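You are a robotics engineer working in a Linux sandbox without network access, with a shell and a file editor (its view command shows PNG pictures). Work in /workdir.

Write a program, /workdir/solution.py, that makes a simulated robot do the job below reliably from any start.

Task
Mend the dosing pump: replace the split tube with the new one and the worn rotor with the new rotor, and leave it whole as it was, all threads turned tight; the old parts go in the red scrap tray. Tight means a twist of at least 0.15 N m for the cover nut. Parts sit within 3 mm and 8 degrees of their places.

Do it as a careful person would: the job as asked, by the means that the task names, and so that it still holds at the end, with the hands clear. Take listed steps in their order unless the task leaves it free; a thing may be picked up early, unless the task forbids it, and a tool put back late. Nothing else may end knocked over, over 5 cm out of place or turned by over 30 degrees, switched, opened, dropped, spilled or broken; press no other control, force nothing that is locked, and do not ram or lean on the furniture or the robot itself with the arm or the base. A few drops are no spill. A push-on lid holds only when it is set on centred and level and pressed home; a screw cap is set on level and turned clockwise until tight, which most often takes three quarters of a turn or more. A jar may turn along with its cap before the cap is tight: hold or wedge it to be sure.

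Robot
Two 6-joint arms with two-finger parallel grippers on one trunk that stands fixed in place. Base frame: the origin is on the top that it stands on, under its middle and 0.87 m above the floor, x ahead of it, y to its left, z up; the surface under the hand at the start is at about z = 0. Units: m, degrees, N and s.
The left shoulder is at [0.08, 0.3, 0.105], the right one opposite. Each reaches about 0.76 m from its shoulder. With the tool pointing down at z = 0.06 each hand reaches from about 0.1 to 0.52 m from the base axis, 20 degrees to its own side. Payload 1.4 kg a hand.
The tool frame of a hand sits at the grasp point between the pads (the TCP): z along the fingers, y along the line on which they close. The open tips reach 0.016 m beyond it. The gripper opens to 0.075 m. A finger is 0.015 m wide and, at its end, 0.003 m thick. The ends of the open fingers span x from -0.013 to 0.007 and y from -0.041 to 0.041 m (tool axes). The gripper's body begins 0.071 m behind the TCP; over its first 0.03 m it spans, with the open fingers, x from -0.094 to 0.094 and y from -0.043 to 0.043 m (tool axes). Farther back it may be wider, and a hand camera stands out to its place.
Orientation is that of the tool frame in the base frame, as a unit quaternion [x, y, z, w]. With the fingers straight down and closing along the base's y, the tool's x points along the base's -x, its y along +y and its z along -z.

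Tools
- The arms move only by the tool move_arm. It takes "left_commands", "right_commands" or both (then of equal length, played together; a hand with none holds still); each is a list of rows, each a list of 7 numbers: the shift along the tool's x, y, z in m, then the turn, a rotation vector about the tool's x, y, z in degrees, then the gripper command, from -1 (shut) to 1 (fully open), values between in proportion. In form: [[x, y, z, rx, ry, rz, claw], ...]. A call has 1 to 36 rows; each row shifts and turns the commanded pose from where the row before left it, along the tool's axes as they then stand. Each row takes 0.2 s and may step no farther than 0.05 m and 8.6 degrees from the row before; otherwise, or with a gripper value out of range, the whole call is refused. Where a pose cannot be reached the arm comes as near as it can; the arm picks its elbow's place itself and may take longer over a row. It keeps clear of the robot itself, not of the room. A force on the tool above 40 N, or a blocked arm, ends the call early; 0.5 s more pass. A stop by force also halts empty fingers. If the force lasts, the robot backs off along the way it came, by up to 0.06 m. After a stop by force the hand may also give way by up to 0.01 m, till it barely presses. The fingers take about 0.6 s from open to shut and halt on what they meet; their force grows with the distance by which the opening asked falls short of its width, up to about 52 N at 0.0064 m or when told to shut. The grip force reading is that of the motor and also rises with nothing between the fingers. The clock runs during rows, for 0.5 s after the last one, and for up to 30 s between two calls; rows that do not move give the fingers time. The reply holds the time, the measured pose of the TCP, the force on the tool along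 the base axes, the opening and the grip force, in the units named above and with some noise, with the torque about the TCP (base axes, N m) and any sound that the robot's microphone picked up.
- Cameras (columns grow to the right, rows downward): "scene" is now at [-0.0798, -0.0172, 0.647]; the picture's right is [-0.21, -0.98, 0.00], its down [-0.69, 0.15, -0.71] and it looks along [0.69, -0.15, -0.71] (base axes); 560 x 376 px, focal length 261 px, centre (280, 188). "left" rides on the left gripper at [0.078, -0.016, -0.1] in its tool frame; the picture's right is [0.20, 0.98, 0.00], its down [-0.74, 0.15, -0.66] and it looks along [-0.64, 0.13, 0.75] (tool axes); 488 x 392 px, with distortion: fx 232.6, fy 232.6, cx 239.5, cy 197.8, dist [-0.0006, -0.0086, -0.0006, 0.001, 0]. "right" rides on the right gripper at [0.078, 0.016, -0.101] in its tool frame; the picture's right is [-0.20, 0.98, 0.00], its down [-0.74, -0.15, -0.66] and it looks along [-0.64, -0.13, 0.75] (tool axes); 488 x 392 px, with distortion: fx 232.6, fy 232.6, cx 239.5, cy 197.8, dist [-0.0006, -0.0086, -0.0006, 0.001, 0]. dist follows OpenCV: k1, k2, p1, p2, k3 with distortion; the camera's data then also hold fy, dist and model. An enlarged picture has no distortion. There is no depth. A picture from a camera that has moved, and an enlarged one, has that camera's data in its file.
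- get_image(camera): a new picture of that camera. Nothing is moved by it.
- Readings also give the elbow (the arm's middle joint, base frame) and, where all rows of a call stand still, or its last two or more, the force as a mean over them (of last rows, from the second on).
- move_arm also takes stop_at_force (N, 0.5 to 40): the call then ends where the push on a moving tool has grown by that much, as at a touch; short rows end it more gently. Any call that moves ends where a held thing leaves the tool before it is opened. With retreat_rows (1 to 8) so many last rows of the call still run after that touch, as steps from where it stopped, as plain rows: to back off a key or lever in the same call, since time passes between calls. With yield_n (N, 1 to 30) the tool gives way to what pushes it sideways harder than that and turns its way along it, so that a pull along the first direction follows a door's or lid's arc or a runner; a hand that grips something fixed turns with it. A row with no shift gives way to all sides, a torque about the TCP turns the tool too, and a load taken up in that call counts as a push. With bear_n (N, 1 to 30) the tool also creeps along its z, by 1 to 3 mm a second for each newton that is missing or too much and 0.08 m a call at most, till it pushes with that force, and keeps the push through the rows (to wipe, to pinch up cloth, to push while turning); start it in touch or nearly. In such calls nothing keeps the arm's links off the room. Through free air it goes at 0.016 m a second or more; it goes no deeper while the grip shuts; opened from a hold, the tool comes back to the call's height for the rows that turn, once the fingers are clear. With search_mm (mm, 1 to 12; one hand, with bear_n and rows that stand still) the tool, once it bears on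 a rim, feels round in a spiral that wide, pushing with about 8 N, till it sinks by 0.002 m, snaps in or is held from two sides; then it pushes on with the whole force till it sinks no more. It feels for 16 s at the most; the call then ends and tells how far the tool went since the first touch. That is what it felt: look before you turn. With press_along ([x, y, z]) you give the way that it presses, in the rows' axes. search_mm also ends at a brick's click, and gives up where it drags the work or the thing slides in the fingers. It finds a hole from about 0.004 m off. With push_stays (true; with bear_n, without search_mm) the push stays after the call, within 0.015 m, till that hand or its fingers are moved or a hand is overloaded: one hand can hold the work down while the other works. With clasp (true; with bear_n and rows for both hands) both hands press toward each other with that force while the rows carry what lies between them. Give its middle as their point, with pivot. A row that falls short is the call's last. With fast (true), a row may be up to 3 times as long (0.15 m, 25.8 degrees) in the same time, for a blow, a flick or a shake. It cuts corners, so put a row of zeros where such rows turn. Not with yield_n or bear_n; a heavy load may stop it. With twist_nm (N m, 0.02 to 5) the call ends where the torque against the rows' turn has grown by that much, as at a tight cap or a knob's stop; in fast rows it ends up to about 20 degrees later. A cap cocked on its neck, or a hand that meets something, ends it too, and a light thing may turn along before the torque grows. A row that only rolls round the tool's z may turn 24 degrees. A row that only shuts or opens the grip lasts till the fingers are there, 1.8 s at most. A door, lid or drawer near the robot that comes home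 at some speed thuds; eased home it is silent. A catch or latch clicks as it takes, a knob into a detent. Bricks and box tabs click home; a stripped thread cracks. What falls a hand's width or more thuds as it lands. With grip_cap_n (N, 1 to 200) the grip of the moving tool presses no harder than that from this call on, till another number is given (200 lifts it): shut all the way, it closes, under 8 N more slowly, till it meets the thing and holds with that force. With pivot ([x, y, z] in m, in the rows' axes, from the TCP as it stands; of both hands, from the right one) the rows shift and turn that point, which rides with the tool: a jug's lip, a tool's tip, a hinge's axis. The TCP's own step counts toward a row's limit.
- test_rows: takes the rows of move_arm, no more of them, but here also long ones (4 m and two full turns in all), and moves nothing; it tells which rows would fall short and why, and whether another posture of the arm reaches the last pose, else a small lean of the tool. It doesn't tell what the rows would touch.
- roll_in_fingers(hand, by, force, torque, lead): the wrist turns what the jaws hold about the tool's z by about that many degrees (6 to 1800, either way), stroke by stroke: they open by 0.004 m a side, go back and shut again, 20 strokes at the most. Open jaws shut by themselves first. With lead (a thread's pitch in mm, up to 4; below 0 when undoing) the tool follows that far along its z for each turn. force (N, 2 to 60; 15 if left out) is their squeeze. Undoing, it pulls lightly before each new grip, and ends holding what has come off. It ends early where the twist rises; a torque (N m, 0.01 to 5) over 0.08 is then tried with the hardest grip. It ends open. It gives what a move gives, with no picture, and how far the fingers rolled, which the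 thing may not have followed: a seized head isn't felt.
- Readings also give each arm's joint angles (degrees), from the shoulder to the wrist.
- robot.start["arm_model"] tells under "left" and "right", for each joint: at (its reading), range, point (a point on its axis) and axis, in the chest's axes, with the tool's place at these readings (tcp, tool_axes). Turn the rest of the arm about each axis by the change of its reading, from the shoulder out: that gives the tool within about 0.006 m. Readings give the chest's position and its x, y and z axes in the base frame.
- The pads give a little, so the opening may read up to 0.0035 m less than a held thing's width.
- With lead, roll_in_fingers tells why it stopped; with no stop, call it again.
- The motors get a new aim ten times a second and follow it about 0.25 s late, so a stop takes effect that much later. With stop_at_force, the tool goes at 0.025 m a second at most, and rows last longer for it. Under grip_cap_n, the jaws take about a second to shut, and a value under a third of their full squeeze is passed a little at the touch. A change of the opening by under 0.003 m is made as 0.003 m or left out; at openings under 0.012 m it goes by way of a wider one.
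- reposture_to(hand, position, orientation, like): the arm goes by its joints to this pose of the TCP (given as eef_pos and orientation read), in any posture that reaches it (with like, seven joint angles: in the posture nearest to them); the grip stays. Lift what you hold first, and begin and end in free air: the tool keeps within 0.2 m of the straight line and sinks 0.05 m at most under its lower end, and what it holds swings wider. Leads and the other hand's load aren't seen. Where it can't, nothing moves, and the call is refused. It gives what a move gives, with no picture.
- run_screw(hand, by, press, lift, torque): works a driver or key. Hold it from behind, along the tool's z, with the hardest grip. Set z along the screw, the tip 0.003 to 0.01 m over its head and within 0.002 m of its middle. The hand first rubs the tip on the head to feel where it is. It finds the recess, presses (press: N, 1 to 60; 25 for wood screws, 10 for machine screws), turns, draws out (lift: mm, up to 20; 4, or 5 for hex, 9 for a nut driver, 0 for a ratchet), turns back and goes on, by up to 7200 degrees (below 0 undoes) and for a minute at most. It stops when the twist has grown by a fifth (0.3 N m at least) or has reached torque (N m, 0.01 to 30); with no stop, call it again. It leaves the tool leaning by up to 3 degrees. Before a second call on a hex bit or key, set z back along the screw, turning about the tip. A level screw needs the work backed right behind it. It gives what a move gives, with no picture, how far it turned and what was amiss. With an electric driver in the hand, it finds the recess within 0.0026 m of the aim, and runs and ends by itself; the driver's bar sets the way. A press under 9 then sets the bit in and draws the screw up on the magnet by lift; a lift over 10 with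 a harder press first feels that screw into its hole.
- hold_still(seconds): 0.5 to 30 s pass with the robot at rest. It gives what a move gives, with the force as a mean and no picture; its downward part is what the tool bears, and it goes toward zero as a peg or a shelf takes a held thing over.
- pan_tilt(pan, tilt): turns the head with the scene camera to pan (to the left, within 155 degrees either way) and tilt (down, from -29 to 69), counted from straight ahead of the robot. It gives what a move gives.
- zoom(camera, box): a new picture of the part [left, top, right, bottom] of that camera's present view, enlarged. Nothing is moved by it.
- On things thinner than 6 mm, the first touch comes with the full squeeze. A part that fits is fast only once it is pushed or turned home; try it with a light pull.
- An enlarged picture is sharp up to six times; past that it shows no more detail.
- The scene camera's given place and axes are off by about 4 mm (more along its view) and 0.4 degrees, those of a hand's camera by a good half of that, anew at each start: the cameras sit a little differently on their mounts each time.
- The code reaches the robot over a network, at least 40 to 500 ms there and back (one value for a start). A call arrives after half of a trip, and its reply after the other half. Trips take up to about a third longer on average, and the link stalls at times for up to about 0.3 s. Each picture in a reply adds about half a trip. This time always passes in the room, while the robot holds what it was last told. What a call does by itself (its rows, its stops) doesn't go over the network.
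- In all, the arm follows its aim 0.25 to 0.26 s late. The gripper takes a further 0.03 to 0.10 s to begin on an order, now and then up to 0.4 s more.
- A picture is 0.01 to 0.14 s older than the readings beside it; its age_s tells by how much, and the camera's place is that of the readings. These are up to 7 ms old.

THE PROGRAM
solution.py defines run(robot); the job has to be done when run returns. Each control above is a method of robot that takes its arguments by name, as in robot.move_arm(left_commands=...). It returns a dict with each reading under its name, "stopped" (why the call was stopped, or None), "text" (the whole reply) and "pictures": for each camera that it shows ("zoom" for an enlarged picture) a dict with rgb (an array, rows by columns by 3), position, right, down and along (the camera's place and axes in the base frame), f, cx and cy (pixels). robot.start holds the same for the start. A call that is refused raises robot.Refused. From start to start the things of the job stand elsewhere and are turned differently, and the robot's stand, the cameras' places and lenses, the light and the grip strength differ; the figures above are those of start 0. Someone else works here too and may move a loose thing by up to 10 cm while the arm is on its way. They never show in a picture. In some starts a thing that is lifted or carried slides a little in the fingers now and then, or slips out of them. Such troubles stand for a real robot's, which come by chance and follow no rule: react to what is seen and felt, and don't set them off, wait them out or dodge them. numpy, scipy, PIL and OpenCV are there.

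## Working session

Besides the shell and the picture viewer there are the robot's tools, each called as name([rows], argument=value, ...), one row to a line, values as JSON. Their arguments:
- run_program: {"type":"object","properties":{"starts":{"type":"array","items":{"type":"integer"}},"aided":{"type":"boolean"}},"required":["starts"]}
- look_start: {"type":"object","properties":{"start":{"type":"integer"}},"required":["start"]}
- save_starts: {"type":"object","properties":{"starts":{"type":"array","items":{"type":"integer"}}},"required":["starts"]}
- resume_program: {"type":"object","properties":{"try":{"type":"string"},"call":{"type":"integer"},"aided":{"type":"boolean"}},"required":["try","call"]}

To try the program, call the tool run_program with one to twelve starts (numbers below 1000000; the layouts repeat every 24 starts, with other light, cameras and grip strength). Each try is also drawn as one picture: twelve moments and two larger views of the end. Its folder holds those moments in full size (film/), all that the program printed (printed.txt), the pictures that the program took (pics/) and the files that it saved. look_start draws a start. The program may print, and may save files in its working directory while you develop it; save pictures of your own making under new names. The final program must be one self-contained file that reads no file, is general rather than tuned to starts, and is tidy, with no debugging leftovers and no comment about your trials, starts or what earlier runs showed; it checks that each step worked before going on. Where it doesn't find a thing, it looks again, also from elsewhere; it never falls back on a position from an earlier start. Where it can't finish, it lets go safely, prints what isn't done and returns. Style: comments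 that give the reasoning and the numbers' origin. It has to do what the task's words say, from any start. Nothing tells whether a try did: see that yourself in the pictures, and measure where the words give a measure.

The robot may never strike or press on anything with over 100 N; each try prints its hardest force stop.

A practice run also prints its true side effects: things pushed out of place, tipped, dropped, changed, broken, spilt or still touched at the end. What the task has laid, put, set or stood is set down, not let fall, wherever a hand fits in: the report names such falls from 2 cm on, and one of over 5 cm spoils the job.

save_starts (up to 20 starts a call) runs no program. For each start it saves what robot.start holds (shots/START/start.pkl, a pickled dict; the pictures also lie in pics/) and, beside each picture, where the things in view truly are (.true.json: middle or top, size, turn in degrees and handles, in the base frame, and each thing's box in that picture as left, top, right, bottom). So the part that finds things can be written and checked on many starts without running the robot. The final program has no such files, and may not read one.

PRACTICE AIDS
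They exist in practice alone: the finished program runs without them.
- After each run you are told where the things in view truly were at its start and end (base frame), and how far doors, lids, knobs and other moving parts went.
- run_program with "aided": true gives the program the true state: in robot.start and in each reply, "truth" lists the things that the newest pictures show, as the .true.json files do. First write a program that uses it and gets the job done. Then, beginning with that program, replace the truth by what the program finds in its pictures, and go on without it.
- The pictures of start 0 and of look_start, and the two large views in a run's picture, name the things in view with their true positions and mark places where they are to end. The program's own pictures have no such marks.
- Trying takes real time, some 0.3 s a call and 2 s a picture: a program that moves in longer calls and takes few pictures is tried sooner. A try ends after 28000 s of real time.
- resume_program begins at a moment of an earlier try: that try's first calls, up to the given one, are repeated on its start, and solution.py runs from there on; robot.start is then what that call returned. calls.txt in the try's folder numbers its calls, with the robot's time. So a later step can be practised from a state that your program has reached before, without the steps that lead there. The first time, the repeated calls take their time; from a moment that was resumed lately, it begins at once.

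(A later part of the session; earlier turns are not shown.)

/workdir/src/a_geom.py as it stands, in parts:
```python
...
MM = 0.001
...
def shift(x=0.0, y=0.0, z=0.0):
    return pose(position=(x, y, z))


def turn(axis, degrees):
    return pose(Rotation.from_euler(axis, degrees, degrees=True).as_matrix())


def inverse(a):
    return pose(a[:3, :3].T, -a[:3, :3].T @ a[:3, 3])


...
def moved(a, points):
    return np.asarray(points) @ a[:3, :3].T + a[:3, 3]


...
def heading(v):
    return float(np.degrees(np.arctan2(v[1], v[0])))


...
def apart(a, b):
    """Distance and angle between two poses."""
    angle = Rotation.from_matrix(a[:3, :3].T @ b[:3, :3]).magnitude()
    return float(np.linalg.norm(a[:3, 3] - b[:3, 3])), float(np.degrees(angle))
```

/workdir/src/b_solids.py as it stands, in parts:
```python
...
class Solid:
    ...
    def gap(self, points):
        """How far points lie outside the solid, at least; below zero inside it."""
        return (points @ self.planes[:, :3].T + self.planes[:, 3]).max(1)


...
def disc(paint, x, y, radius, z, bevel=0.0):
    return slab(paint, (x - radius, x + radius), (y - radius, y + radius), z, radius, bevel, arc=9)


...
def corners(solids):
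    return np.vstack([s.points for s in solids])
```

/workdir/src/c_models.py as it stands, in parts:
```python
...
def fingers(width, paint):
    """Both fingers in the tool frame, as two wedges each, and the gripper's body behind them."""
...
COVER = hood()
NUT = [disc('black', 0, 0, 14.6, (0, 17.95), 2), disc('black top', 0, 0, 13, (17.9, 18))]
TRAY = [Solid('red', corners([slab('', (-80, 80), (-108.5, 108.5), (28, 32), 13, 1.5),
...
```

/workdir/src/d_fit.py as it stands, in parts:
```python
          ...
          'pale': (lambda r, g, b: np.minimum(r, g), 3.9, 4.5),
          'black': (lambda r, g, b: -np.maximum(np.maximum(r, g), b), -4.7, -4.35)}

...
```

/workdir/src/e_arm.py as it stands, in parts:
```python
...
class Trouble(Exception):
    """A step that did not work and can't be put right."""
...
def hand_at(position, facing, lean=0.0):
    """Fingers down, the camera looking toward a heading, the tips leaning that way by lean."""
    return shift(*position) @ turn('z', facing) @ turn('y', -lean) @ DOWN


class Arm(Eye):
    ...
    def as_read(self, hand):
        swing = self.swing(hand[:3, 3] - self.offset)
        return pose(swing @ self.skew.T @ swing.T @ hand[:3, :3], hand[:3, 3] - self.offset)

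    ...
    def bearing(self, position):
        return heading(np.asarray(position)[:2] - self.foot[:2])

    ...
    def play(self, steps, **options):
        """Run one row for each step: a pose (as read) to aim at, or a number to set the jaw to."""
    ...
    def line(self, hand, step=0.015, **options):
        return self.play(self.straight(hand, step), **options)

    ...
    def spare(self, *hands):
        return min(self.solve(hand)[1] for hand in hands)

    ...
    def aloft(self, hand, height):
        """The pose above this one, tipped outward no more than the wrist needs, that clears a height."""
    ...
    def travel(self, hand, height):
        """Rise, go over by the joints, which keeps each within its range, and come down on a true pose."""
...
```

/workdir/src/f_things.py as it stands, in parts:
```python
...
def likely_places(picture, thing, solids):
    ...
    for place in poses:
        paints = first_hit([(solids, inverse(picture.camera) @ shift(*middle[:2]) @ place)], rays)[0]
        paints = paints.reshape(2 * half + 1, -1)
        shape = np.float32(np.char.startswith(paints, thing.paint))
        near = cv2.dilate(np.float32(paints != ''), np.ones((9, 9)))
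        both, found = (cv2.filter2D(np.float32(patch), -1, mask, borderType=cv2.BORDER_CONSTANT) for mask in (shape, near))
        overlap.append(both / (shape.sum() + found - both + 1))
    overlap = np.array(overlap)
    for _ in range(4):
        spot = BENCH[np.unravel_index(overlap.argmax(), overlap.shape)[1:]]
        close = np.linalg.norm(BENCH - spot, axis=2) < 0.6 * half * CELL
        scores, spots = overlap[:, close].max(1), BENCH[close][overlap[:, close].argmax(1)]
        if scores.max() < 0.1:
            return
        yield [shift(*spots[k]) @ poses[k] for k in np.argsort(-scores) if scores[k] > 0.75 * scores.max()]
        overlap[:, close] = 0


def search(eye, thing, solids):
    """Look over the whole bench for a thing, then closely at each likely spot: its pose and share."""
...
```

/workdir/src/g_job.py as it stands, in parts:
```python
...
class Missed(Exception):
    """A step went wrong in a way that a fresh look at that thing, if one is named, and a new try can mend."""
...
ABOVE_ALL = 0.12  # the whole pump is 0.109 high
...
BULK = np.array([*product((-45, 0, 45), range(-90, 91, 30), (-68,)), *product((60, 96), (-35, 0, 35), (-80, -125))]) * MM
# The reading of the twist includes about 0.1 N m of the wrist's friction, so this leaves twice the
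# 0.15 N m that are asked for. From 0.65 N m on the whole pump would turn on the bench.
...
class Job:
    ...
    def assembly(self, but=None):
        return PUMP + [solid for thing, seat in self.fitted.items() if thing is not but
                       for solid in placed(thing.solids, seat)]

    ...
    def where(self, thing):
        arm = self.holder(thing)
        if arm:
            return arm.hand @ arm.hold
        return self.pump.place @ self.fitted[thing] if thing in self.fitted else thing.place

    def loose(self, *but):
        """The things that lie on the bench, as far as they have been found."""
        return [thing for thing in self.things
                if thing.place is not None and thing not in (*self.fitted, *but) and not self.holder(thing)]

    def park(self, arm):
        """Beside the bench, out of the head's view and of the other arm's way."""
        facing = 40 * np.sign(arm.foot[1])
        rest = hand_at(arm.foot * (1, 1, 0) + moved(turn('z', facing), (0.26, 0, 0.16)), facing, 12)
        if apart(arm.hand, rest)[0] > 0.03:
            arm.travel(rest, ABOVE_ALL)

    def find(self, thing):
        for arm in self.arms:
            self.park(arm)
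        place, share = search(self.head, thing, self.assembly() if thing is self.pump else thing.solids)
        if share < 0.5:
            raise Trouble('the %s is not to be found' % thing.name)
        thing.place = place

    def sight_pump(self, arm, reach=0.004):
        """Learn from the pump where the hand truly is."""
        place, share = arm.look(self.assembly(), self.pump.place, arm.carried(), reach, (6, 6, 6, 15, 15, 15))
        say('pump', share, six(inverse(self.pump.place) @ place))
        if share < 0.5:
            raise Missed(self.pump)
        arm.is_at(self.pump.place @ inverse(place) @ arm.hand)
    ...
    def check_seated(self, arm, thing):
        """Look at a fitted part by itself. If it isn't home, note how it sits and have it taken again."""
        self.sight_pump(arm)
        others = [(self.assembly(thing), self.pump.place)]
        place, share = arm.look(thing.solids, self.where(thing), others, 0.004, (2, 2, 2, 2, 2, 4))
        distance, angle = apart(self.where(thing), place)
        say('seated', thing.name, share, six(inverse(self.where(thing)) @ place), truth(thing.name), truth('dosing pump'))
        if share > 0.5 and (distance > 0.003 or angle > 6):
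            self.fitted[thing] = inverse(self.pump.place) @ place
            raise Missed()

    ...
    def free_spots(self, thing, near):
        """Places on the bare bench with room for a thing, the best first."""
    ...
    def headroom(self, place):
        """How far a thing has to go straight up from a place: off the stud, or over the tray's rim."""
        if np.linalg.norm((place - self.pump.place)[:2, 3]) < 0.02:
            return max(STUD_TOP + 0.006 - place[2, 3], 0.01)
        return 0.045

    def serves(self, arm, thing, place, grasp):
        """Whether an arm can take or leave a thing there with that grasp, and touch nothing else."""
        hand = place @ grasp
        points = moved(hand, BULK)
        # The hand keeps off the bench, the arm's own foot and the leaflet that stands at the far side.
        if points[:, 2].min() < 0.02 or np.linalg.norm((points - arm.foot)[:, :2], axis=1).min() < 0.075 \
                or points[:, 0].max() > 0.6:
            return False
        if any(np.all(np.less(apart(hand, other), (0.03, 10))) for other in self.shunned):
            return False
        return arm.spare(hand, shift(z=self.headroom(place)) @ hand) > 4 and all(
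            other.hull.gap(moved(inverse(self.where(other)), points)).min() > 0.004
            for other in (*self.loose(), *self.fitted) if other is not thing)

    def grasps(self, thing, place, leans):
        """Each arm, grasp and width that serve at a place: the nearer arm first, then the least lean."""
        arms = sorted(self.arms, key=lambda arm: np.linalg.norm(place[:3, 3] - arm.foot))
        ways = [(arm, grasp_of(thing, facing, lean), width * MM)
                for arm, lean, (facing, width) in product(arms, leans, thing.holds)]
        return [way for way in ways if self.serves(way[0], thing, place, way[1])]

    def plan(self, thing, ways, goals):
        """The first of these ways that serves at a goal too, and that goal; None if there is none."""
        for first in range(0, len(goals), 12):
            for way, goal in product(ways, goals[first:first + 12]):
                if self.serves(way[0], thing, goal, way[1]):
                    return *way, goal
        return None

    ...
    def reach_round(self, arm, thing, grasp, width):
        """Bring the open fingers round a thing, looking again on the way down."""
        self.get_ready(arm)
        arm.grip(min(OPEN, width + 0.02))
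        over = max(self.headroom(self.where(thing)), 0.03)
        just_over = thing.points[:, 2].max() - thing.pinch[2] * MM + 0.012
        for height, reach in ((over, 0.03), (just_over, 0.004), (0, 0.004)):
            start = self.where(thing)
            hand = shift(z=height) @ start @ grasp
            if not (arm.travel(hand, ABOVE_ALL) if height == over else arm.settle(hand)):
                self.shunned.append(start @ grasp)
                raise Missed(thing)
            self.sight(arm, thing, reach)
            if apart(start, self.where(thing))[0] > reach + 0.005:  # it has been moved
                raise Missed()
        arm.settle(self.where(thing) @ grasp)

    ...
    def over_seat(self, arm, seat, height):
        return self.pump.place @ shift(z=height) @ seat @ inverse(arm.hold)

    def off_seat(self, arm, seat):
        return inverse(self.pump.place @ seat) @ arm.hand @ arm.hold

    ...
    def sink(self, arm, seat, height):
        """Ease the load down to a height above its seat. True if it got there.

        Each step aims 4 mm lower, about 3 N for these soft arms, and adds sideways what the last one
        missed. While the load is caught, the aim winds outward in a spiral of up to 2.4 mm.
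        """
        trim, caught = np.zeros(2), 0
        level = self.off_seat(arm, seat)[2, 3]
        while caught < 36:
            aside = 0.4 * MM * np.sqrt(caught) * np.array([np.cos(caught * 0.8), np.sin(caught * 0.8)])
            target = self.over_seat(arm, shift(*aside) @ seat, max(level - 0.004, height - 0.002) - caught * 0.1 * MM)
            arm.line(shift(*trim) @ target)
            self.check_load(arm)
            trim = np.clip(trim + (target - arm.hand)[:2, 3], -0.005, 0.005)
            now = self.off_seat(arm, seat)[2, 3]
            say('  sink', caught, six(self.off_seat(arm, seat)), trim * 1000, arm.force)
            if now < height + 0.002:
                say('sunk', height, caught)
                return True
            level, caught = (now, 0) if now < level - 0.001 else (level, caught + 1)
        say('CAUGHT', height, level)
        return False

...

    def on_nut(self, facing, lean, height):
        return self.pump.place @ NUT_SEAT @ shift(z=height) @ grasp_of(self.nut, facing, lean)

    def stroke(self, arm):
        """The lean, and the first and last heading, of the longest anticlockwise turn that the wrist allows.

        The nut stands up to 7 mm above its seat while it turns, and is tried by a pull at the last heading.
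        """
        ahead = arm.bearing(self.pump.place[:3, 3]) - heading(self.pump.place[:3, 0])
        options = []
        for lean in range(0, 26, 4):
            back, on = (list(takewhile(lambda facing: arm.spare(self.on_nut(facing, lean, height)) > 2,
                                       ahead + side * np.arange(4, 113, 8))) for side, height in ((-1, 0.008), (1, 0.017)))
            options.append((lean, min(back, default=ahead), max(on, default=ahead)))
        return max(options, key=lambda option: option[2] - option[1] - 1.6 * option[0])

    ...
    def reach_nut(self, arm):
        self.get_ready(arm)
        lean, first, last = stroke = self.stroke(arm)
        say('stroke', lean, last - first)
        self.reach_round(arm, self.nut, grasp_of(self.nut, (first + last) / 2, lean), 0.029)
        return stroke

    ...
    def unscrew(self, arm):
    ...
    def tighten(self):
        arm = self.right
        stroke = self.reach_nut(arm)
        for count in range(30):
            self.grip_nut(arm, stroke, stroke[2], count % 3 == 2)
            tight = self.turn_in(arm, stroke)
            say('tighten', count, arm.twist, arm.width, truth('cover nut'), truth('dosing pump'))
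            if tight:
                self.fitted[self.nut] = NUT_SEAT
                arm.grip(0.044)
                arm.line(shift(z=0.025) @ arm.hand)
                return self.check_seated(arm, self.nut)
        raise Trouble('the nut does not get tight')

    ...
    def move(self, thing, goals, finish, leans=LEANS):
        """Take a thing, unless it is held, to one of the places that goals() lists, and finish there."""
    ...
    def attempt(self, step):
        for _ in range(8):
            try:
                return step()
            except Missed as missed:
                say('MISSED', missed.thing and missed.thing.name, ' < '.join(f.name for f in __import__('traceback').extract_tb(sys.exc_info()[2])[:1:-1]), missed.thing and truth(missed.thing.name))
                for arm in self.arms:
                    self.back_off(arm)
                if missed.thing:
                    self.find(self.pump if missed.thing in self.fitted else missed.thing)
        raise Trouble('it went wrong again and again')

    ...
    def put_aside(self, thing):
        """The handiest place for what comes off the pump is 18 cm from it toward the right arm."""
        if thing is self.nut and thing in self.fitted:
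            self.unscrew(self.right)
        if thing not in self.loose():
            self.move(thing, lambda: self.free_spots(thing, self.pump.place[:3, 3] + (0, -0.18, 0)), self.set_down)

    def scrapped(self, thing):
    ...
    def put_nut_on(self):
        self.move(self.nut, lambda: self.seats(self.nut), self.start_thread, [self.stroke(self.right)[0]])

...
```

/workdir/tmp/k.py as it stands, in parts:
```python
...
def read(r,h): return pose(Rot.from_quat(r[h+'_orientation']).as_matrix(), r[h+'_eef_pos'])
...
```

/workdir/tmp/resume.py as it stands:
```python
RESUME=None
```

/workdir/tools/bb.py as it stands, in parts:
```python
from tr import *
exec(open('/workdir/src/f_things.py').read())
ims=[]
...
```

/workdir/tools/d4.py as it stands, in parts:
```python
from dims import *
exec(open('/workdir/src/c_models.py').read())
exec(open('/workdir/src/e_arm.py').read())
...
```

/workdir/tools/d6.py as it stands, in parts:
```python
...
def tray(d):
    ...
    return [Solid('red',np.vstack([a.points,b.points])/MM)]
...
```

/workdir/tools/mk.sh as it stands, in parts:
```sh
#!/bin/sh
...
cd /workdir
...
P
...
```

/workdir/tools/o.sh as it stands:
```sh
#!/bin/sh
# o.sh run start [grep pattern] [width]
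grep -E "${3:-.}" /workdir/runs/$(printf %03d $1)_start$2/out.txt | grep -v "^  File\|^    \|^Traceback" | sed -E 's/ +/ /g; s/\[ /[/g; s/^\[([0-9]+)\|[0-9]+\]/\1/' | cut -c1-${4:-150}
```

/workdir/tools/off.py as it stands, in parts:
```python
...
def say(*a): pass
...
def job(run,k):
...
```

```bash
cd /workdir; python3 - <<'E'
import re
def sub(f,a,b):
    s=open(f).read(); assert s.count(a)==1,(f,a,s.count(a)); open(f,'w').write(s.replace(a,b))
sub('src/c_models.py',"""NUT = [disc('black', 0, 0, 14.6, (0, 17.95), 2), disc('black top', 0, 0, 13, (17.9, 18))]""",
"""NUT = [Solid('black', corners([disc('', 0, 0, 14.7, (0, 15), 0.5), disc('', 0, 0, 13, (17, 17.95))]) / MM),
       disc('black top', 0, 0, 13, (17.9, 18))]""")
sub('src/d_fit.py',"-4.7, -4.35)}","-4.95, -4.55)}")
sub('src/f_things.py',"    for _ in range(4):\n        spot","    for _ in range(8):\n        spot")
G='src/g_job.py'
sub(G,"self.where(thing), others, 0.004, (2, 2, 2, 2, 2, 4))","self.where(thing), others, 0.004, (0.5, 0.5, 2, 2, 2, 4))")
sub(G,'''    def find(self, thing):
        for arm in self.arms:
            self.park(arm)
        place, share = search(self.head, thing, self.assembly() if thing is self.pump else thing.solids)
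        if share < 0.5:
            raise Trouble('the %s is not to be found' % thing.name)
        thing.place = place
''','''    def find(self, thing):
        """Search with the head, then with each hand from its side of the bench, to see behind things."""
        for eye in (self.head, *self.arms):
            for arm in self.arms:
                self.park(arm)
            if eye in self.arms:
                side = np.sign(eye.foot[1])
                eye.travel(eye.aloft(hand_at((0.38, 0.22 * side, 0), -75 * side), 0.17), ABOVE_ALL)
            place, share = search(eye, thing, self.assembly() if thing is self.pump else thing.solids)
            if share > 0.5:
                thing.place = place
                return
        raise Trouble('the %s is not to be found' % thing.name)
''')
sub(G,'''    def serves(self, arm, thing, place, grasp):
        """Whether an arm can take or leave a thing there with that grasp, and touch nothing else."""
        hand = place @ grasp
        points = moved(hand, BULK)
        # The hand keeps off the bench, the arm's own foot and the leaflet that stands at the far side.
        if points[:, 2].min() < 0.02 or np.linalg.norm((points - arm.foot)[:, :2], axis=1).min() < 0.075 \\
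                or points[:, 0].max() > 0.6:
            return False
        if any(np.all(np.less(apart(hand, other), (0.03, 10))) for other in self.shunned):
            return False
        return arm.spare(hand, shift(z=self.headroom(place)) @ hand) > 4 and all(
            other.hull.gap(moved(inverse(self.where(other)), points)).min() > 0.004
            for other in (*self.loose(), *self.fitted) if other is not thing)
''','''    def touches(self, others, points):
        return any(other.hull.gap(moved(inverse(self.where(other)), points)).min() < 0.004 for other in others)

    def serves(self, thing, place, arm, grasp, width):
        """Whether an arm can take or leave a thing there with that grasp, and touch nothing else."""
        hand = place @ grasp
        body = moved(hand, BULK)
        # The hand keeps off the bench, the arm's own foot and the leaflet that stands at the far side.
        if body[:, 2].min() < 0.02 or np.linalg.norm((body - arm.foot)[:, :2], axis=1).min() < 0.075 \\
                or body[:, 0].max() > 0.6:
            return False
        if any(np.all(np.less(apart(hand, other), (0.03, 10))) for other in self.shunned):
            return False
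        # The fingers have to enter the pump or the tray that the thing is in, but nothing else.
        beside = [other for other in self.loose(thing) if not self.touches([other], moved(place, [thing.middle]))]
        return arm.spare(hand, shift(z=self.headroom(place)) @ hand) > 4 \\
            and not self.touches({*self.loose(), *self.fitted} - {thing}, body) \\
            and not self.touches(beside, moved(hand, FINGER + (0, width / 2, 0))) \\
            and not self.touches(beside, moved(hand, (FINGER + (0, width / 2, 0)) * (1, -1, 1)))
''')
sub(G,"if self.serves(way[0], thing, place, way[1])]","if self.serves(thing, place, *way)]")
sub(G,"if self.serves(way[0], thing, goal, way[1]):","if self.serves(thing, goal, *way):")
sub(G,"""                self.shunned.append(start @ grasp)
                raise Missed(thing)""","""                self.shunned.append(start @ grasp)
                raise Missed()""")
sub(G,'''        Each step aims 4 mm lower, about 3 N for these soft arms, and adds sideways what the last one
        missed. While the load is caught, the aim winds outward in a spiral of up to 2.4 mm.
        """
        trim, caught = np.zeros(2), 0
        level = self.off_seat(arm, seat)[2, 3]
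        while caught < 36:
            aside = 0.4 * MM * np.sqrt(caught) * np.array([np.cos(caught * 0.8), np.sin(caught * 0.8)])
            target = self.over_seat(arm, shift(*aside) @ seat, max(level - 0.004, height - 0.002) - caught * 0.1 * MM)
            arm.line(shift(*trim) @ target)
''','''        Each step aims 4 mm lower, about 3 N for these soft arms, and adds sideways what the last one
        missed. A load that is caught would stick if it were dragged, so it hops from try to try, along
        a spiral of up to 2.5 mm and turned to and fro by up to 3.5 degrees.
        """
        trim, caught = np.zeros(2), 0
        level = self.off_seat(arm, seat)[2, 3]
        while caught < 30:
            far = np.sqrt(caught / 30)
            aside = 0.0025 * far * np.array([np.cos(caught * 0.9), np.sin(caught * 0.9)])
            target = self.over_seat(arm, shift(*aside) @ seat, max(level - 0.004, height - 0.002) - 0.003 * far)
            target[:3, :3] = turn('z', 3.5 * far * np.sin(caught * 2))[:3, :3] @ target[:3, :3]
            hop = [0.007 + 0.003 * far] * 2 if caught > 1 else []
            arm.play([arm.as_read(shift(*trim, up) @ target) for up in (*hop, 0)])
''')
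E
sed -n '/^def fingers/,/return solids/p' src/c_models.py
```

```text
def fingers(width, paint):
    """Both fingers in the tool frame, as two wedges each, and the gripper's body behind them."""
    solids = [block('hidden', (-30, 6), (-90, 90), (-80, -37))]
    for side in (1, -1):
        cuts = [[(x, side * (width / MM / 2 + y), z) for x in xs for y in (0, thick)]
                for xs, thick, z in (((-5.1, 6.7), 2.9, 14.8), ((-26.2, 6.5), 7.7, -12.1), ((-42, 6.8), 24.6, -53.7))]
        solids += [Solid(paint, cuts[0] + cuts[1]), Solid(paint, cuts[1] + cuts[2])]
    return solids
```

```bash
cd /workdir; python3 - <<'E'
def sub(f,a,b):
    s=open(f).read(); assert s.count(a)==1,(f,a,s.count(a)); open(f,'w').write(s.replace(a,b))
G='src/g_job.py'
sub(G,'''            and not self.touches(beside, moved(hand, FINGER + (0, width / 2, 0))) \\
            and not self.touches(beside, moved(hand, (FINGER + (0, width / 2, 0)) * (1, -1, 1)))
''','''            and not self.touches(beside, moved(hand, TIPS + np.sign(TIPS) * (0, width / 2, 0)))
''')
sub(G,'''# The reading of the twist''','''TIPS = corners(fingers(0.014, '')[1:])  # the fingers, with 7 mm of room on either side of what they take
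# The reading of the twist''')
E
tools/mk.sh 21_34 7
```

```text
try 021_start34 call 360
```

resume_program(try="021_start34", call=360, aided=true)

```text
start 34: the program ran to its end; ended at 701 s after 195 calls; force stops 0; side effects: none; picture: runs/022_start34/film.png
truly, at the start (base frame, m): dosing pump middle [0.391, -0.026, 0.051], turned -70.0 degrees; new tube middle [0.349, 0.217, 0.021], turned 57.0 degrees; new rotor middle [0.477, 0.201, 0.016], turned 110.0 degrees; pump cover middle [0.401, -0.022, 0.069], turned -70.0 degrees; cover nut middle [0.396, -0.023, 0.1], turned -70.0 degrees; split tube middle [0.381, -0.029, 0.063], turned -70.0 degrees; worn rotor middle [0.396, -0.023, 0.058], turned -70.0 degrees; red scrap tray top [0.345, -0.255, 0.004], turned -79.0 degrees; spares tray middle [0.378, 0.231, 0.006], turned -84.0 degrees; scrap tray middle [0.345, -0.255, 0.016], turned -79.0 degrees; pump leaflet middle [0.717, 0.068, 0.133], turned -101.0 degrees
truly, at the end (base frame, m): dosing pump middle [0.391, -0.025, 0.051], turned -70.0 degrees; new tube middle [0.382, -0.029, 0.063], turned -70.0 degrees; new rotor middle [0.397, -0.023, 0.058], turned 110.0 degrees; pump cover middle [0.4, -0.022, 0.069], turned -69.0 degrees; cover nut middle [0.397, -0.023, 0.1], turned -154.0 degrees; split tube middle [0.331, -0.257, 0.021], turned -169.0 degrees; worn rotor middle [0.41, -0.243, 0.016], turned 101.0 degrees; red scrap tray top [0.345, -0.255, 0.004], turned -79.0 degrees; scrap tray middle [0.345, -0.255, 0.016], turned -79.0 degrees; spares tray middle [0.378, 0.231, 0.006], turned -84.0 degrees
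```

```bash
cd /workdir; python3 tools/sum.py 22; tools/o.sh 22 34 "sink|sunk|seated|line up" 110 | head -50
```

```text
34 | catches  | low  | stops 1 cinch 8 0.60
      507 call 73 move_arm right hand out of reach, approached as far as the arm can: row 1 (row 1: joint 4 at its end (
      515 call 83 move_arm right hand out of reach, approached as far as the arm can: row 1 (row 1: joint 4 at its end (
      530 call 96 move_arm right hand out of reach, approached as far as the arm can: row 3 (row 3: joint 4 at its end (
455 line up 0.0627 [0.5 -0.3 61. -0. -0.6 0.1]
461 line up 0.034 [0.3 -0.5 34.3 0.2 -0.2 -0.2]
464 sink 0 [-0.2 0.7 30.7 0.4 -0.1 -0. ] [-0.25 -0.42] [-0.4 0.8 0. ]
465 sink 0 [1. -1.1 26.3 0.1 -0.2 -0. ] [0.6 0.77] [-1.5 -0.9 -0.7]
466 sink 0 [0.7 0.5 23.8 0.4 0. -0.1] [0.15 1.37] [-2.4 -2.7 -2.1]
467 sink 0 [-0.7 0.4 23. 0.4 0. -0. ] [0.3 0.68] [1.2 -0.5 -0.2]
467 sink 1 [-0.3 0.4 20.5 0.4 -0.1 0.4] [0.78 0.25] [-0.7 1.1 -0.1]
468 sink 0 [-0. 0.7 18.4 0.4 -0. 0.1] [0.43 0.07] [-0.1 0. -0.6]
468 sunk 0.018 0
468 line up 0.018 [-0.2 0.6 18.9 0.4 -0. 0.1]
473 sink 0 [0.7 -0.6 11.6 -0.3 -0. 0. ] [0.05 0.79] [1. 2.1 -0.6]
473 sink 0 [0. 0. 5.8 -0.3 -0. 0. ] [-0.2 0.7] [-1.4 -0.8 -1.5]
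474 sink 0 [0.3 0.1 0.6 -0.3 -0. 0. ] [-0.66 0.83] [-0.2 0. 1.9]
474 sunk 0.0 0
479 seated pump cover 0.9295 [0.1 0.6 -0.7 0.4 0.2 0.2] ([0.401, -0.022, 0.069], -70.0, 0) ([0.391, -0.025, 0.
503 line up 0.017 [3.9 -4.1 17.7 -1.3 -0.6 -0.3]
508 line up 0.017 [1.3 1.3 17.8 -0.1 -0.9 -0. ]
513 line up 0.017 [-1.2 0.5 14.3 -0.2 0.1 -0.1]
519 sink 0 [-0.2 0.3 12.7 -0.2 0. -0.1] [0.3 0.32] [1.1 0.7 -0.1]
519 sink 0 [-0.1 0.4 8. 0.1 -0. -0. ] [0.6 0.65] [0.5 1.2 -0.4]
520 sink 0 [-0.1 0.6 5.8 -0.1 0. -0.2] [1.1 1. ] [-1.2 -0.3 1.2]
520 sunk 0.006 0
693 seated cover nut 0.89 [0.3 -0.7 0.8 0.8 0. -0.2] ([0.397, -0.023, 0.1], -154.0, 0) ([0.391, -0.025, 0.051]
```

```bash
cd /workdir/tools; cat > q8.py <<'E'
from off import *
def stroke(self, arm,m,h0,h1):
    ahead = arm.bearing(self.pump.place[:3, 3]) - heading(self.pump.place[:3, 0]); options = []
    for lean in range(0, 30, 4):
        back, on = (list(takewhile(lambda facing: arm.spare(self.on_nut(facing, lean, height)) > m, ahead + side * np.arange(4, 113, 8))) for side, height in ((-1, h0), (1, h1)))
        options.append((lean, min(back, default=ahead), max(on, default=ahead)))
    l,a,b=max(options, key=lambda option: option[2] - option[1] - 1.6 * option[0]); return l,round(a-ahead),round(b-ahead)
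for s in (48,25,50,27,52,53,30,31,32,57,34,35):
    J=job('21_%d'%s,8); print(s,J.pump.place[:2,3],[stroke(J,J.right,*x) for x in ((2,.008,.017),(3,.008,.02),(4,.008,.022))])
E
python3 q8.py
```

```text
48 [ 0.334 -0.055] [(4, -108, 108), (4, -108, 108), (4, -108, 108)]
25 [ 0.364 -0.023] [(20, -76, 68), (24, -76, 68), (20, -76, 60)]
50 [ 0.311 -0.077] [(0, -108, 108), (4, -108, 108), (4, -108, 108)]
27 [ 0.372 -0.068] [(4, -108, 108), (4, -108, 108), (4, -108, 108)]
52 [ 0.278 -0.029] [(0, -108, 108), (0, -108, 108), (0, -108, 108)]
53 [ 0.228 -0.015] [(0, -108, 108), (0, -108, 108), (0, -108, 108)]
30 [ 0.317 -0.06 ] [(0, -108, 108), (0, -108, 108), (4, -108, 108)]
31 [ 0.227 -0.062] [(0, -108, 108), (0, -108, 108), (0, -108, 108)]
32 [ 0.282 -0.045] [(0, -108, 108), (4, -108, 108), (4, -108, 108)]
57 [0.229 0.006] [(0, -108, 108), (4, -108, 108), (4, -108, 108)]
34 [ 0.39  -0.011] [(16, -76, 76), (20, -76, 76), (16, -76, 68)]
35 [ 0.282 -0.073] [(0, -108, 108), (0, -108, 108), (0, -108, 108)]
```

```bash
cd /workdir; python3 - <<'E'
def sub(f,a,b):
    s=open(f).read(); assert s.count(a)==1,(f,a,s.count(a)); open(f,'w').write(s.replace(a,b))
G='src/g_job.py'
sub(G,"arm.spare(self.on_nut(facing, lean, height)) > 2,","arm.spare(self.on_nut(facing, lean, height)) > 4,")
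sub(G,"((-1, 0.008), (1, 0.017))","((-1, 0.008), (1, 0.022))")
sub(G,'''    def on_nut(self, facing, lean, height):''','''    def turner(self):
        """The arm nearer to the pump; in doubt the one on the scrap tray's side, where the bench is free."""
        between = 0.75 * self.pump.place[:3, 3] + 0.25 * self.tray.place[:3, 3]
        return min(self.arms, key=lambda arm: np.linalg.norm(between - arm.foot))

    def on_nut(self, facing, lean, height):''')
sub(G,"        arm = self.right\n        stroke = self.reach_nut(arm)","        arm = self.turner()\n        stroke = self.reach_nut(arm)")
sub(G,'''        """The handiest place for what comes off the pump is 18 cm from it toward the right arm."""
        if thing is self.nut and thing in self.fitted:
            self.unscrew(self.right)
        if thing not in self.loose():
            self.move(thing, lambda: self.free_spots(thing, self.pump.place[:3, 3] + (0, -0.18, 0)), self.set_down)
''','''        """The handiest place for what comes off the pump is 18 cm beside it, toward the arm that works there."""
        if thing is self.nut and thing in self.fitted:
            self.unscrew(self.turner())
        if thing not in self.loose():
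            beside = self.pump.place[:3, 3] + (0, np.copysign(0.18, self.turner().foot[1]), 0)
            self.move(thing, lambda: self.free_spots(thing, beside), self.set_down)
''')
sub(G,"[self.stroke(self.right)[0]]","[self.stroke(self.turner())[0]]")
E
tools/mk.sh
```

```text
(no output)
```

run_program(starts=[72,73,74,75,76,77,78,79,80,81,82,83], aided=true)

```text
start 72: the program ran to its end; ended at 757 s after 596 calls; force stops 0; side effects: none; picture: runs/023_start72/film.png
truly, at the start (base frame, m): dosing pump middle [0.334, -0.061, 0.051], turned -63.0 degrees; new tube middle [0.363, 0.189, 0.021], turned -17.0 degrees; new rotor middle [0.267, 0.274, 0.016], turned -123.0 degrees; pump cover middle [0.344, -0.056, 0.069], turned -63.0 degrees; cover nut middle [0.34, -0.058, 0.1], turned -63.0 degrees; split tube middle [0.325, -0.066, 0.063], turned -63.0 degrees; worn rotor middle [0.34, -0.058, 0.058], turned -63.0 degrees; red scrap tray top [0.435, -0.29, 0.004], turned -107.0 degrees; scrap tray middle [0.435, -0.29, 0.016], turned -107.0 degrees; spares tray middle [0.347, 0.194, 0.006], turned -91.0 degrees; pump leaflet middle [0.772, 0.038, 0.133], turned -103.0 degrees
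truly, at the end (base frame, m): dosing pump middle [0.334, -0.061, 0.051], turned -63.0 degrees; new tube middle [0.325, -0.065, 0.063], turned -63.0 degrees; new rotor middle [0.34, -0.058, 0.058], turned 117.0 degrees; pump cover middle [0.344, -0.056, 0.069], turned -63.0 degrees; cover nut middle [0.34, -0.058, 0.1], turned -150.0 degrees; split tube middle [0.42, -0.287, 0.021], turned -17.0 degrees; worn rotor middle [0.492, -0.307, 0.016], turned 73.0 degrees; red scrap tray top [0.435, -0.29, 0.004], turned -107.0 degrees; scrap tray middle [0.435, -0.29, 0.016], turned -107.0 degrees; spares tray middle [0.347, 0.194, 0.006], turned -91.0 degrees

start 73: the program ran to its end; ended at 323 s after 220 calls; force stops 0; side effects: none; picture: runs/023_start73/film.png
truly, at the start (base frame, m): dosing pump middle [0.364, -0.018, 0.051], turned -105.0 degrees; new tube middle [0.391, 0.214, 0.021], turned 144.0 degrees; new rotor middle [0.268, 0.255, 0.016], turned -53.0 degrees; pump cover middle [0.374, -0.02, 0.069], turned -105.0 degrees; cover nut middle [0.37, -0.019, 0.1], turned -105.0 degrees; split tube middle [0.354, -0.015, 0.063], turned -105.0 degrees; worn rotor middle [0.37, -0.019, 0.058], turned -105.0 degrees; red scrap tray top [0.399, -0.257, 0.004], turned -88.0 degrees; scrap tray middle [0.399, -0.257, 0.016], turned -88.0 degrees; spares tray middle [0.381, 0.252, 0.006], turned -97.0 degrees; pump leaflet middle [0.753, 0.066, 0.133], turned -108.0 degrees
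truly, at the end (base frame, m): dosing pump middle [0.364, -0.018, 0.051], turned -105.0 degrees; new tube middle [0.391, 0.214, 0.021], turned 144.0 degrees; new rotor middle [0.268, 0.255, 0.016], turned -53.0 degrees; pump cover middle [0.374, -0.02, 0.069], turned -106.0 degrees; cover nut middle [0.37, -0.019, 0.1], turned 31.0 degrees; split tube middle [0.354, -0.015, 0.063], turned -105.0 degrees; worn rotor middle [0.37, -0.019, 0.058], turned -105.0 degrees; red scrap tray top [0.399, -0.257, 0.004], turned -88.0 degrees; spares tray middle [0.381, 0.252, 0.006], turned -97.0 degrees; scrap tray middle [0.399, -0.257, 0.016], turned -88.0 degrees

start 74: the program ran to its end; ended at 1187 s after 292 calls; force stops 0; side effects: none; picture: runs/023_start74/film.png
truly, at the start (base frame, m): dosing pump middle [0.311, -0.075, 0.051], turned -60.0 degrees; new tube middle [0.297, 0.185, 0.021], turned 11.0 degrees; new rotor middle [0.393, 0.165, 0.016], turned 39.0 degrees; pump cover middle [0.32, -0.069, 0.069], turned -60.0 degrees; cover nut middle [0.316, -0.072, 0.1], turned -60.0 degrees; split tube middle [0.302, -0.08, 0.063], turned -60.0 degrees; worn rotor middle [0.316, -0.072, 0.058], turned -60.0 degrees; red scrap tray top [0.468, -0.304, 0.004], turned -83.0 degrees; scrap tray middle [0.468, -0.304, 0.016], turned -83.0 degrees; spares tray middle [0.334, 0.211, 0.006], turned -94.0 degrees; pump leaflet middle [0.782, -0.102, 0.133], turned -78.0 degrees
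truly, at the end (base frame, m): dosing pump middle [0.31, -0.074, 0.051], turned -61.0 degrees; new tube middle [0.297, 0.185, 0.021], turned 11.0 degrees; new rotor middle [0.393, 0.165, 0.016], turned 39.0 degrees; pump cover middle [0.319, -0.07, 0.069], turned -62.0 degrees; cover nut middle [0.307, -0.259, 0.009], turned -40.0 degrees; split tube middle [0.301, -0.079, 0.063], turned -61.0 degrees; worn rotor middle [0.316, -0.071, 0.058], turned -61.0 degrees; red scrap tray top [0.468, -0.304, 0.004], turned -83.0 degrees; spares tray middle [0.334, 0.211, 0.006], turned -94.0 degrees; scrap tray middle [0.468, -0.304, 0.016], turned -83.0 degrees

start 75: the program ran to its end; ended at 708 s after 557 calls; force stops 0; side effects: none; picture: runs/023_start75/film.png
truly, at the start (base frame, m): dosing pump middle [0.364, -0.062, 0.051], turned -93.0 degrees; new tube middle [0.391, 0.171, 0.021], turned 32.0 degrees; new rotor middle [0.422, 0.291, 0.016], turned 155.0 degrees; pump cover middle [0.374, -0.063, 0.069], turned -93.0 degrees; cover nut middle [0.37, -0.063, 0.1], turned -93.0 degrees; split tube middle [0.353, -0.062, 0.063], turned -93.0 degrees; worn rotor middle [0.37, -0.063, 0.058], turned -93.0 degrees; red scrap tray top [0.436, -0.287, 0.004], turned -88.0 degrees; scrap tray middle [0.436, -0.287, 0.016], turned -88.0 degrees; spares tray middle [0.346, 0.201, 0.006], turned -98.0 degrees; pump leaflet middle [0.698, 0.022, 0.133], turned -95.0 degrees
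truly, at the end (base frame, m): dosing pump middle [0.363, -0.062, 0.051], turned -94.0 degrees; new tube middle [0.353, -0.061, 0.063], turned -94.0 degrees; new rotor middle [0.37, -0.063, 0.058], turned 86.0 degrees; pump cover middle [0.374, -0.062, 0.069], turned -93.0 degrees; cover nut middle [0.369, -0.062, 0.1], turned -40.0 degrees; split tube middle [0.422, -0.292, 0.021], turned -179.0 degrees; worn rotor middle [0.497, -0.292, 0.016], turned 91.0 degrees; red scrap tray top [0.436, -0.287, 0.004], turned -88.0 degrees; scrap tray middle [0.436, -0.287, 0.016], turned -88.0 degrees; spares tray middle [0.346, 0.201, 0.006], turned -98.0 degrees

start 76: the program ran to its end; ended at 795 s after 521 calls; force stops 0; side effects: none; picture: runs/023_start76/film.png
truly, at the start (base frame, m): dosing pump middle [0.275, -0.027, 0.051], turned -119.0 degrees; new tube middle [0.376, 0.24, 0.021], turned 33.0 degrees; new rotor middle [0.282, 0.341, 0.016], turned 8.0 degrees; pump cover middle [0.284, -0.033, 0.069], turned -119.0 degrees; cover nut middle [0.28, -0.03, 0.1], turned -119.0 degrees; split tube middle [0.266, -0.022, 0.063], turned -119.0 degrees; worn rotor middle [0.28, -0.03, 0.058], turned -119.0 degrees; red scrap tray top [0.389, -0.263, 0.004], turned -79.0 degrees; scrap tray middle [0.389, -0.263, 0.016], turned -79.0 degrees; spares tray middle [0.31, 0.241, 0.006], turned -81.0 degrees; pump leaflet middle [0.756, -0.059, 0.133], turned -72.0 degrees
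truly, at the end (base frame, m): dosing pump middle [0.275, -0.027, 0.051], turned -120.0 degrees; new tube middle [0.266, -0.022, 0.063], turned -120.0 degrees; new rotor middle [0.28, -0.03, 0.058], turned 61.0 degrees; pump cover middle [0.285, -0.031, 0.069], turned -118.0 degrees; cover nut middle [0.28, -0.03, 0.1], turned -45.0 degrees; split tube middle [0.372, -0.266, 0.021], turned -169.0 degrees; worn rotor middle [0.448, -0.253, 0.016], turned 101.0 degrees; red scrap tray top [0.389, -0.263, 0.004], turned -79.0 degrees; spares tray middle [0.31, 0.241, 0.006], turned -81.0 degrees; scrap tray middle [0.389, -0.263, 0.016], turned -79.0 degrees

start 77: the program ran to its end; ended at 503 s after 369 calls; force stops 0; side effects: none; picture: runs/023_start77/film.png
truly, at the start (base frame, m): dosing pump middle [0.222, -0.012, 0.051], turned -112.0 degrees; new tube middle [0.429, 0.31, 0.021], turned -176.0 degrees; new rotor middle [0.27, 0.202, 0.016], turned -55.0 degrees; pump cover middle [0.232, -0.016, 0.069], turned -112.0 degrees; cover nut middle [0.228, -0.014, 0.1], turned -112.0 degrees; split tube middle [0.213, -0.008, 0.063], turned -112.0 degrees; worn rotor middle [0.228, -0.014, 0.058], turned -112.0 degrees; red scrap tray top [0.486, -0.152, 0.004], turned -67.0 degrees; spares tray middle [0.335, 0.248, 0.006], turned -90.0 degrees; scrap tray middle [0.486, -0.152, 0.016], turned -67.0 degrees; pump leaflet middle [0.748, 0.1, 0.133], turned -94.0 degrees
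truly, at the end (base frame, m): dosing pump middle [0.222, -0.012, 0.051], turned -112.0 degrees; new tube middle [0.212, -0.007, 0.063], turned -112.0 degrees; new rotor middle [0.27, 0.072, 0.014], turned 92.0 degrees; pump cover middle [0.317, -0.259, 0.023], turned -112.0 degrees; cover nut middle [0.24, -0.194, 0.009], turned -112.0 degrees; split tube middle [0.514, -0.141, 0.021], turned -67.0 degrees; worn rotor middle [0.431, -0.177, 0.016], turned 113.0 degrees; red scrap tray top [0.486, -0.152, 0.004], turned -67.0 degrees; spares tray middle [0.335, 0.248, 0.006], turned -90.0 degrees; pump leaflet middle [0.748, 0.1, 0.133], turned -94.0 degrees; scrap tray middle [0.486, -0.152, 0.016], turned -67.0 degrees

start 78: the program ran to its end; ended at 905 s after 519 calls; force stops 0; side effects: none; picture: runs/023_start78/film.png
truly, at the start (base frame, m): dosing pump middle [0.311, -0.062, 0.051], turned -87.0 degrees; new tube middle [0.331, 0.256, 0.021], turned -89.0 degrees; new rotor middle [0.331, 0.173, 0.016], turned -143.0 degrees; pump cover middle [0.322, -0.061, 0.069], turned -87.0 degrees; cover nut middle [0.317, -0.061, 0.1], turned -87.0 degrees; split tube middle [0.301, -0.062, 0.063], turned -87.0 degrees; worn rotor middle [0.317, -0.061, 0.058], turned -87.0 degrees; red scrap tray top [0.455, -0.285, 0.004], turned -102.0 degrees; scrap tray middle [0.455, -0.285, 0.016], turned -102.0 degrees; spares tray middle [0.298, 0.193, 0.006], turned -89.0 degrees; pump leaflet middle [0.723, 0.034, 0.133], turned -89.0 degrees
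truly, at the end (base frame, m): dosing pump middle [0.311, -0.062, 0.051], turned -87.0 degrees; new tube middle [0.301, -0.063, 0.063], turned -87.0 degrees; new rotor middle [0.317, -0.061, 0.058], turned 93.0 degrees; pump cover middle [0.322, -0.061, 0.069], turned -87.0 degrees; cover nut middle [0.317, -0.061, 0.1], turned -37.0 degrees; split tube middle [0.487, -0.295, 0.021], turned -103.0 degrees; worn rotor middle [0.395, -0.276, 0.016], turned 78.0 degrees; red scrap tray top [0.455, -0.285, 0.004], turned -102.0 degrees; scrap tray middle [0.455, -0.285, 0.016], turned -102.0 degrees; spares tray middle [0.298, 0.193, 0.006], turned -89.0 degrees

start 79: the program ran to its end; ended at 750 s after 557 calls; force stops 0; side effects: none; picture: runs/023_start79/film.png
truly, at the start (base frame, m): dosing pump middle [0.224, -0.065, 0.051], turned -55.0 degrees; new tube middle [0.399, 0.257, 0.021], turned 65.0 degrees; new rotor middle [0.286, 0.168, 0.016], turned -136.0 degrees; pump cover middle [0.233, -0.059, 0.069], turned -55.0 degrees; cover nut middle [0.229, -0.062, 0.1], turned -55.0 degrees; split tube middle [0.216, -0.071, 0.063], turned -55.0 degrees; worn rotor middle [0.229, -0.062, 0.058], turned -55.0 degrees; red scrap tray top [0.415, -0.283, 0.004], turned -94.0 degrees; scrap tray middle [0.415, -0.283, 0.016], turned -94.0 degrees; spares tray middle [0.368, 0.212, 0.006], turned -91.0 degrees; pump leaflet middle [0.669, -0.135, 0.133], turned -89.0 degrees
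truly, at the end (base frame, m): dosing pump middle [0.223, -0.065, 0.051], turned -55.0 degrees; new tube middle [0.215, -0.071, 0.063], turned -55.0 degrees; new rotor middle [0.228, -0.061, 0.058], turned 125.0 degrees; pump cover middle [0.232, -0.059, 0.069], turned -55.0 degrees; cover nut middle [0.228, -0.061, 0.1], turned -9.0 degrees; split tube middle [0.399, -0.284, 0.021], turned -3.0 degrees; worn rotor middle [0.476, -0.287, 0.016], turned 86.0 degrees; red scrap tray top [0.415, -0.283, 0.004], turned -94.0 degrees; spares tray middle [0.368, 0.212, 0.006], turned -91.0 degrees; scrap tray middle [0.415, -0.283, 0.016], turned -94.0 degrees

start 80: the program ran to its end; ended at 731 s after 517 calls; force stops 0; side effects: none; picture: runs/023_start80/film.png
truly, at the start (base frame, m): dosing pump middle [0.279, -0.047, 0.051], turned -79.0 degrees; new tube middle [0.417, 0.203, 0.021], turned -135.0 degrees; new rotor middle [0.291, 0.249, 0.016], turned -109.0 degrees; pump cover middle [0.289, -0.045, 0.069], turned -79.0 degrees; cover nut middle [0.285, -0.046, 0.1], turned -79.0 degrees; split tube middle [0.269, -0.049, 0.063], turned -79.0 degrees; worn rotor middle [0.285, -0.046, 0.058], turned -79.0 degrees; red scrap tray top [0.432, -0.296, 0.004], turned -91.0 degrees; scrap tray middle [0.432, -0.296, 0.016], turned -91.0 degrees; spares tray middle [0.358, 0.22, 0.006], turned -91.0 degrees; pump leaflet middle [0.7, 0.027, 0.133], turned -96.0 degrees
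truly, at the end (base frame, m): dosing pump middle [0.279, -0.047, 0.051], turned -79.0 degrees; new tube middle [0.269, -0.05, 0.063], turned -79.0 degrees; new rotor middle [0.285, -0.046, 0.058], turned 102.0 degrees; pump cover middle [0.29, -0.045, 0.069], turned -79.0 degrees; cover nut middle [0.285, -0.046, 0.1], turned -32.0 degrees; split tube middle [0.419, -0.3, 0.021], turned 179.0 degrees; worn rotor middle [0.494, -0.297, 0.016], turned 89.0 degrees; red scrap tray top [0.432, -0.296, 0.004], turned -91.0 degrees; scrap tray middle [0.432, -0.296, 0.016], turned -91.0 degrees; spares tray middle [0.358, 0.22, 0.006], turned -91.0 degrees

start 81: the program ran to its end; ended at 863 s after 511 calls; force stops 0; side effects: none; picture: runs/023_start81/film.png
truly, at the start (base frame, m): dosing pump middle [0.224, 0.004, 0.051], turned -106.0 degrees; new tube middle [0.359, 0.225, 0.021], turned -13.0 degrees; new rotor middle [0.252, 0.258, 0.016], turned 68.0 degrees; pump cover middle [0.234, 0.001, 0.069], turned -106.0 degrees; cover nut middle [0.229, 0.002, 0.1], turned -106.0 degrees; split tube middle [0.214, 0.007, 0.063], turned -106.0 degrees; worn rotor middle [0.229, 0.002, 0.058], turned -106.0 degrees; red scrap tray top [0.355, -0.255, 0.004], turned -96.0 degrees; spares tray middle [0.369, 0.257, 0.006], turned -93.0 degrees; scrap tray middle [0.355, -0.255, 0.016], turned -96.0 degrees; pump leaflet middle [0.749, 0.041, 0.133], turned -69.0 degrees
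truly, at the end (base frame, m): dosing pump middle [0.224, 0.004, 0.051], turned -106.0 degrees; new tube middle [0.214, 0.007, 0.063], turned -106.0 degrees; new rotor middle [0.23, 0.002, 0.058], turned -106.0 degrees; pump cover middle [0.233, 0.001, 0.069], turned -108.0 degrees; cover nut middle [0.23, 0.002, 0.1], turned -89.0 degrees; split tube middle [0.338, -0.259, 0.021], turned 175.0 degrees; worn rotor middle [0.413, -0.27, 0.016], turned 84.0 degrees; red scrap tray top [0.353, -0.26, 0.004], turned -95.0 degrees; spares tray middle [0.369, 0.257, 0.006], turned -93.0 degrees; scrap tray middle [0.353, -0.26, 0.016], turned -95.0 degrees

start 82: the program ran to its end; ended at 731 s after 585 calls; force stops 0; side effects: none; picture: runs/023_start82/film.png
truly, at the start (base frame, m): dosing pump middle [0.391, -0.026, 0.051], turned -70.0 degrees; new tube middle [0.349, 0.217, 0.021], turned 57.0 degrees; new rotor middle [0.477, 0.201, 0.016], turned 110.0 degrees; pump cover middle [0.401, -0.022, 0.069], turned -70.0 degrees; cover nut middle [0.396, -0.023, 0.1], turned -70.0 degrees; split tube middle [0.381, -0.029, 0.063], turned -70.0 degrees; worn rotor middle [0.396, -0.023, 0.058], turned -70.0 degrees; red scrap tray top [0.345, -0.255, 0.004], turned -79.0 degrees; spares tray middle [0.378, 0.231, 0.006], turned -84.0 degrees; scrap tray middle [0.345, -0.255, 0.016], turned -79.0 degrees; pump leaflet middle [0.717, 0.068, 0.133], turned -101.0 degrees
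truly, at the end (base frame, m): dosing pump middle [0.391, -0.025, 0.051], turned -70.0 degrees; new tube middle [0.382, -0.029, 0.063], turned -70.0 degrees; new rotor middle [0.397, -0.024, 0.058], turned 110.0 degrees; pump cover middle [0.401, -0.022, 0.069], turned -70.0 degrees; cover nut middle [0.397, -0.023, 0.1], turned 6.0 degrees; split tube middle [0.33, -0.259, 0.021], turned -169.0 degrees; worn rotor middle [0.407, -0.245, 0.016], turned 101.0 degrees; red scrap tray top [0.345, -0.255, 0.004], turned -79.0 degrees; scrap tray middle [0.345, -0.255, 0.016], turned -79.0 degrees; spares tray middle [0.378, 0.231, 0.006], turned -84.0 degrees

start 83: the program ran to its end; ended at 803 s after 569 calls; force stops 0; side effects: none; picture: runs/023_start83/film.png
truly, at the start (base frame, m): dosing pump middle [0.278, -0.076, 0.051], turned -86.0 degrees; new tube middle [0.469, 0.175, 0.021], turned -163.0 degrees; new rotor middle [0.385, 0.299, 0.016], turned -13.0 degrees; pump cover middle [0.288, -0.075, 0.069], turned -86.0 degrees; cover nut middle [0.284, -0.075, 0.1], turned -86.0 degrees; split tube middle [0.267, -0.077, 0.063], turned -86.0 degrees; worn rotor middle [0.284, -0.075, 0.058], turned -86.0 degrees; red scrap tray top [0.353, -0.316, 0.004], turned -96.0 degrees; scrap tray middle [0.353, -0.316, 0.016], turned -96.0 degrees; spares tray middle [0.376, 0.196, 0.006], turned -89.0 degrees; pump leaflet middle [0.714, 0.038, 0.133], turned -102.0 degrees
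truly, at the end (base frame, m): dosing pump middle [0.275, -0.074, 0.051], turned -88.0 degrees; new tube middle [0.266, -0.074, 0.063], turned -88.0 degrees; new rotor middle [0.282, -0.074, 0.058], turned -88.0 degrees; pump cover middle [0.286, -0.073, 0.069], turned -86.0 degrees; cover nut middle [0.281, -0.074, 0.1], turned -52.0 degrees; split tube middle [0.34, -0.316, 0.021], turned 175.0 degrees; worn rotor middle [0.413, -0.326, 0.016], turned 84.0 degrees; red scrap tray top [0.353, -0.316, 0.004], turned -96.0 degrees; scrap tray middle [0.353, -0.316, 0.016], turned -96.0 degrees; spares tray middle [0.376, 0.196, 0.006], turned -89.0 degrees
```

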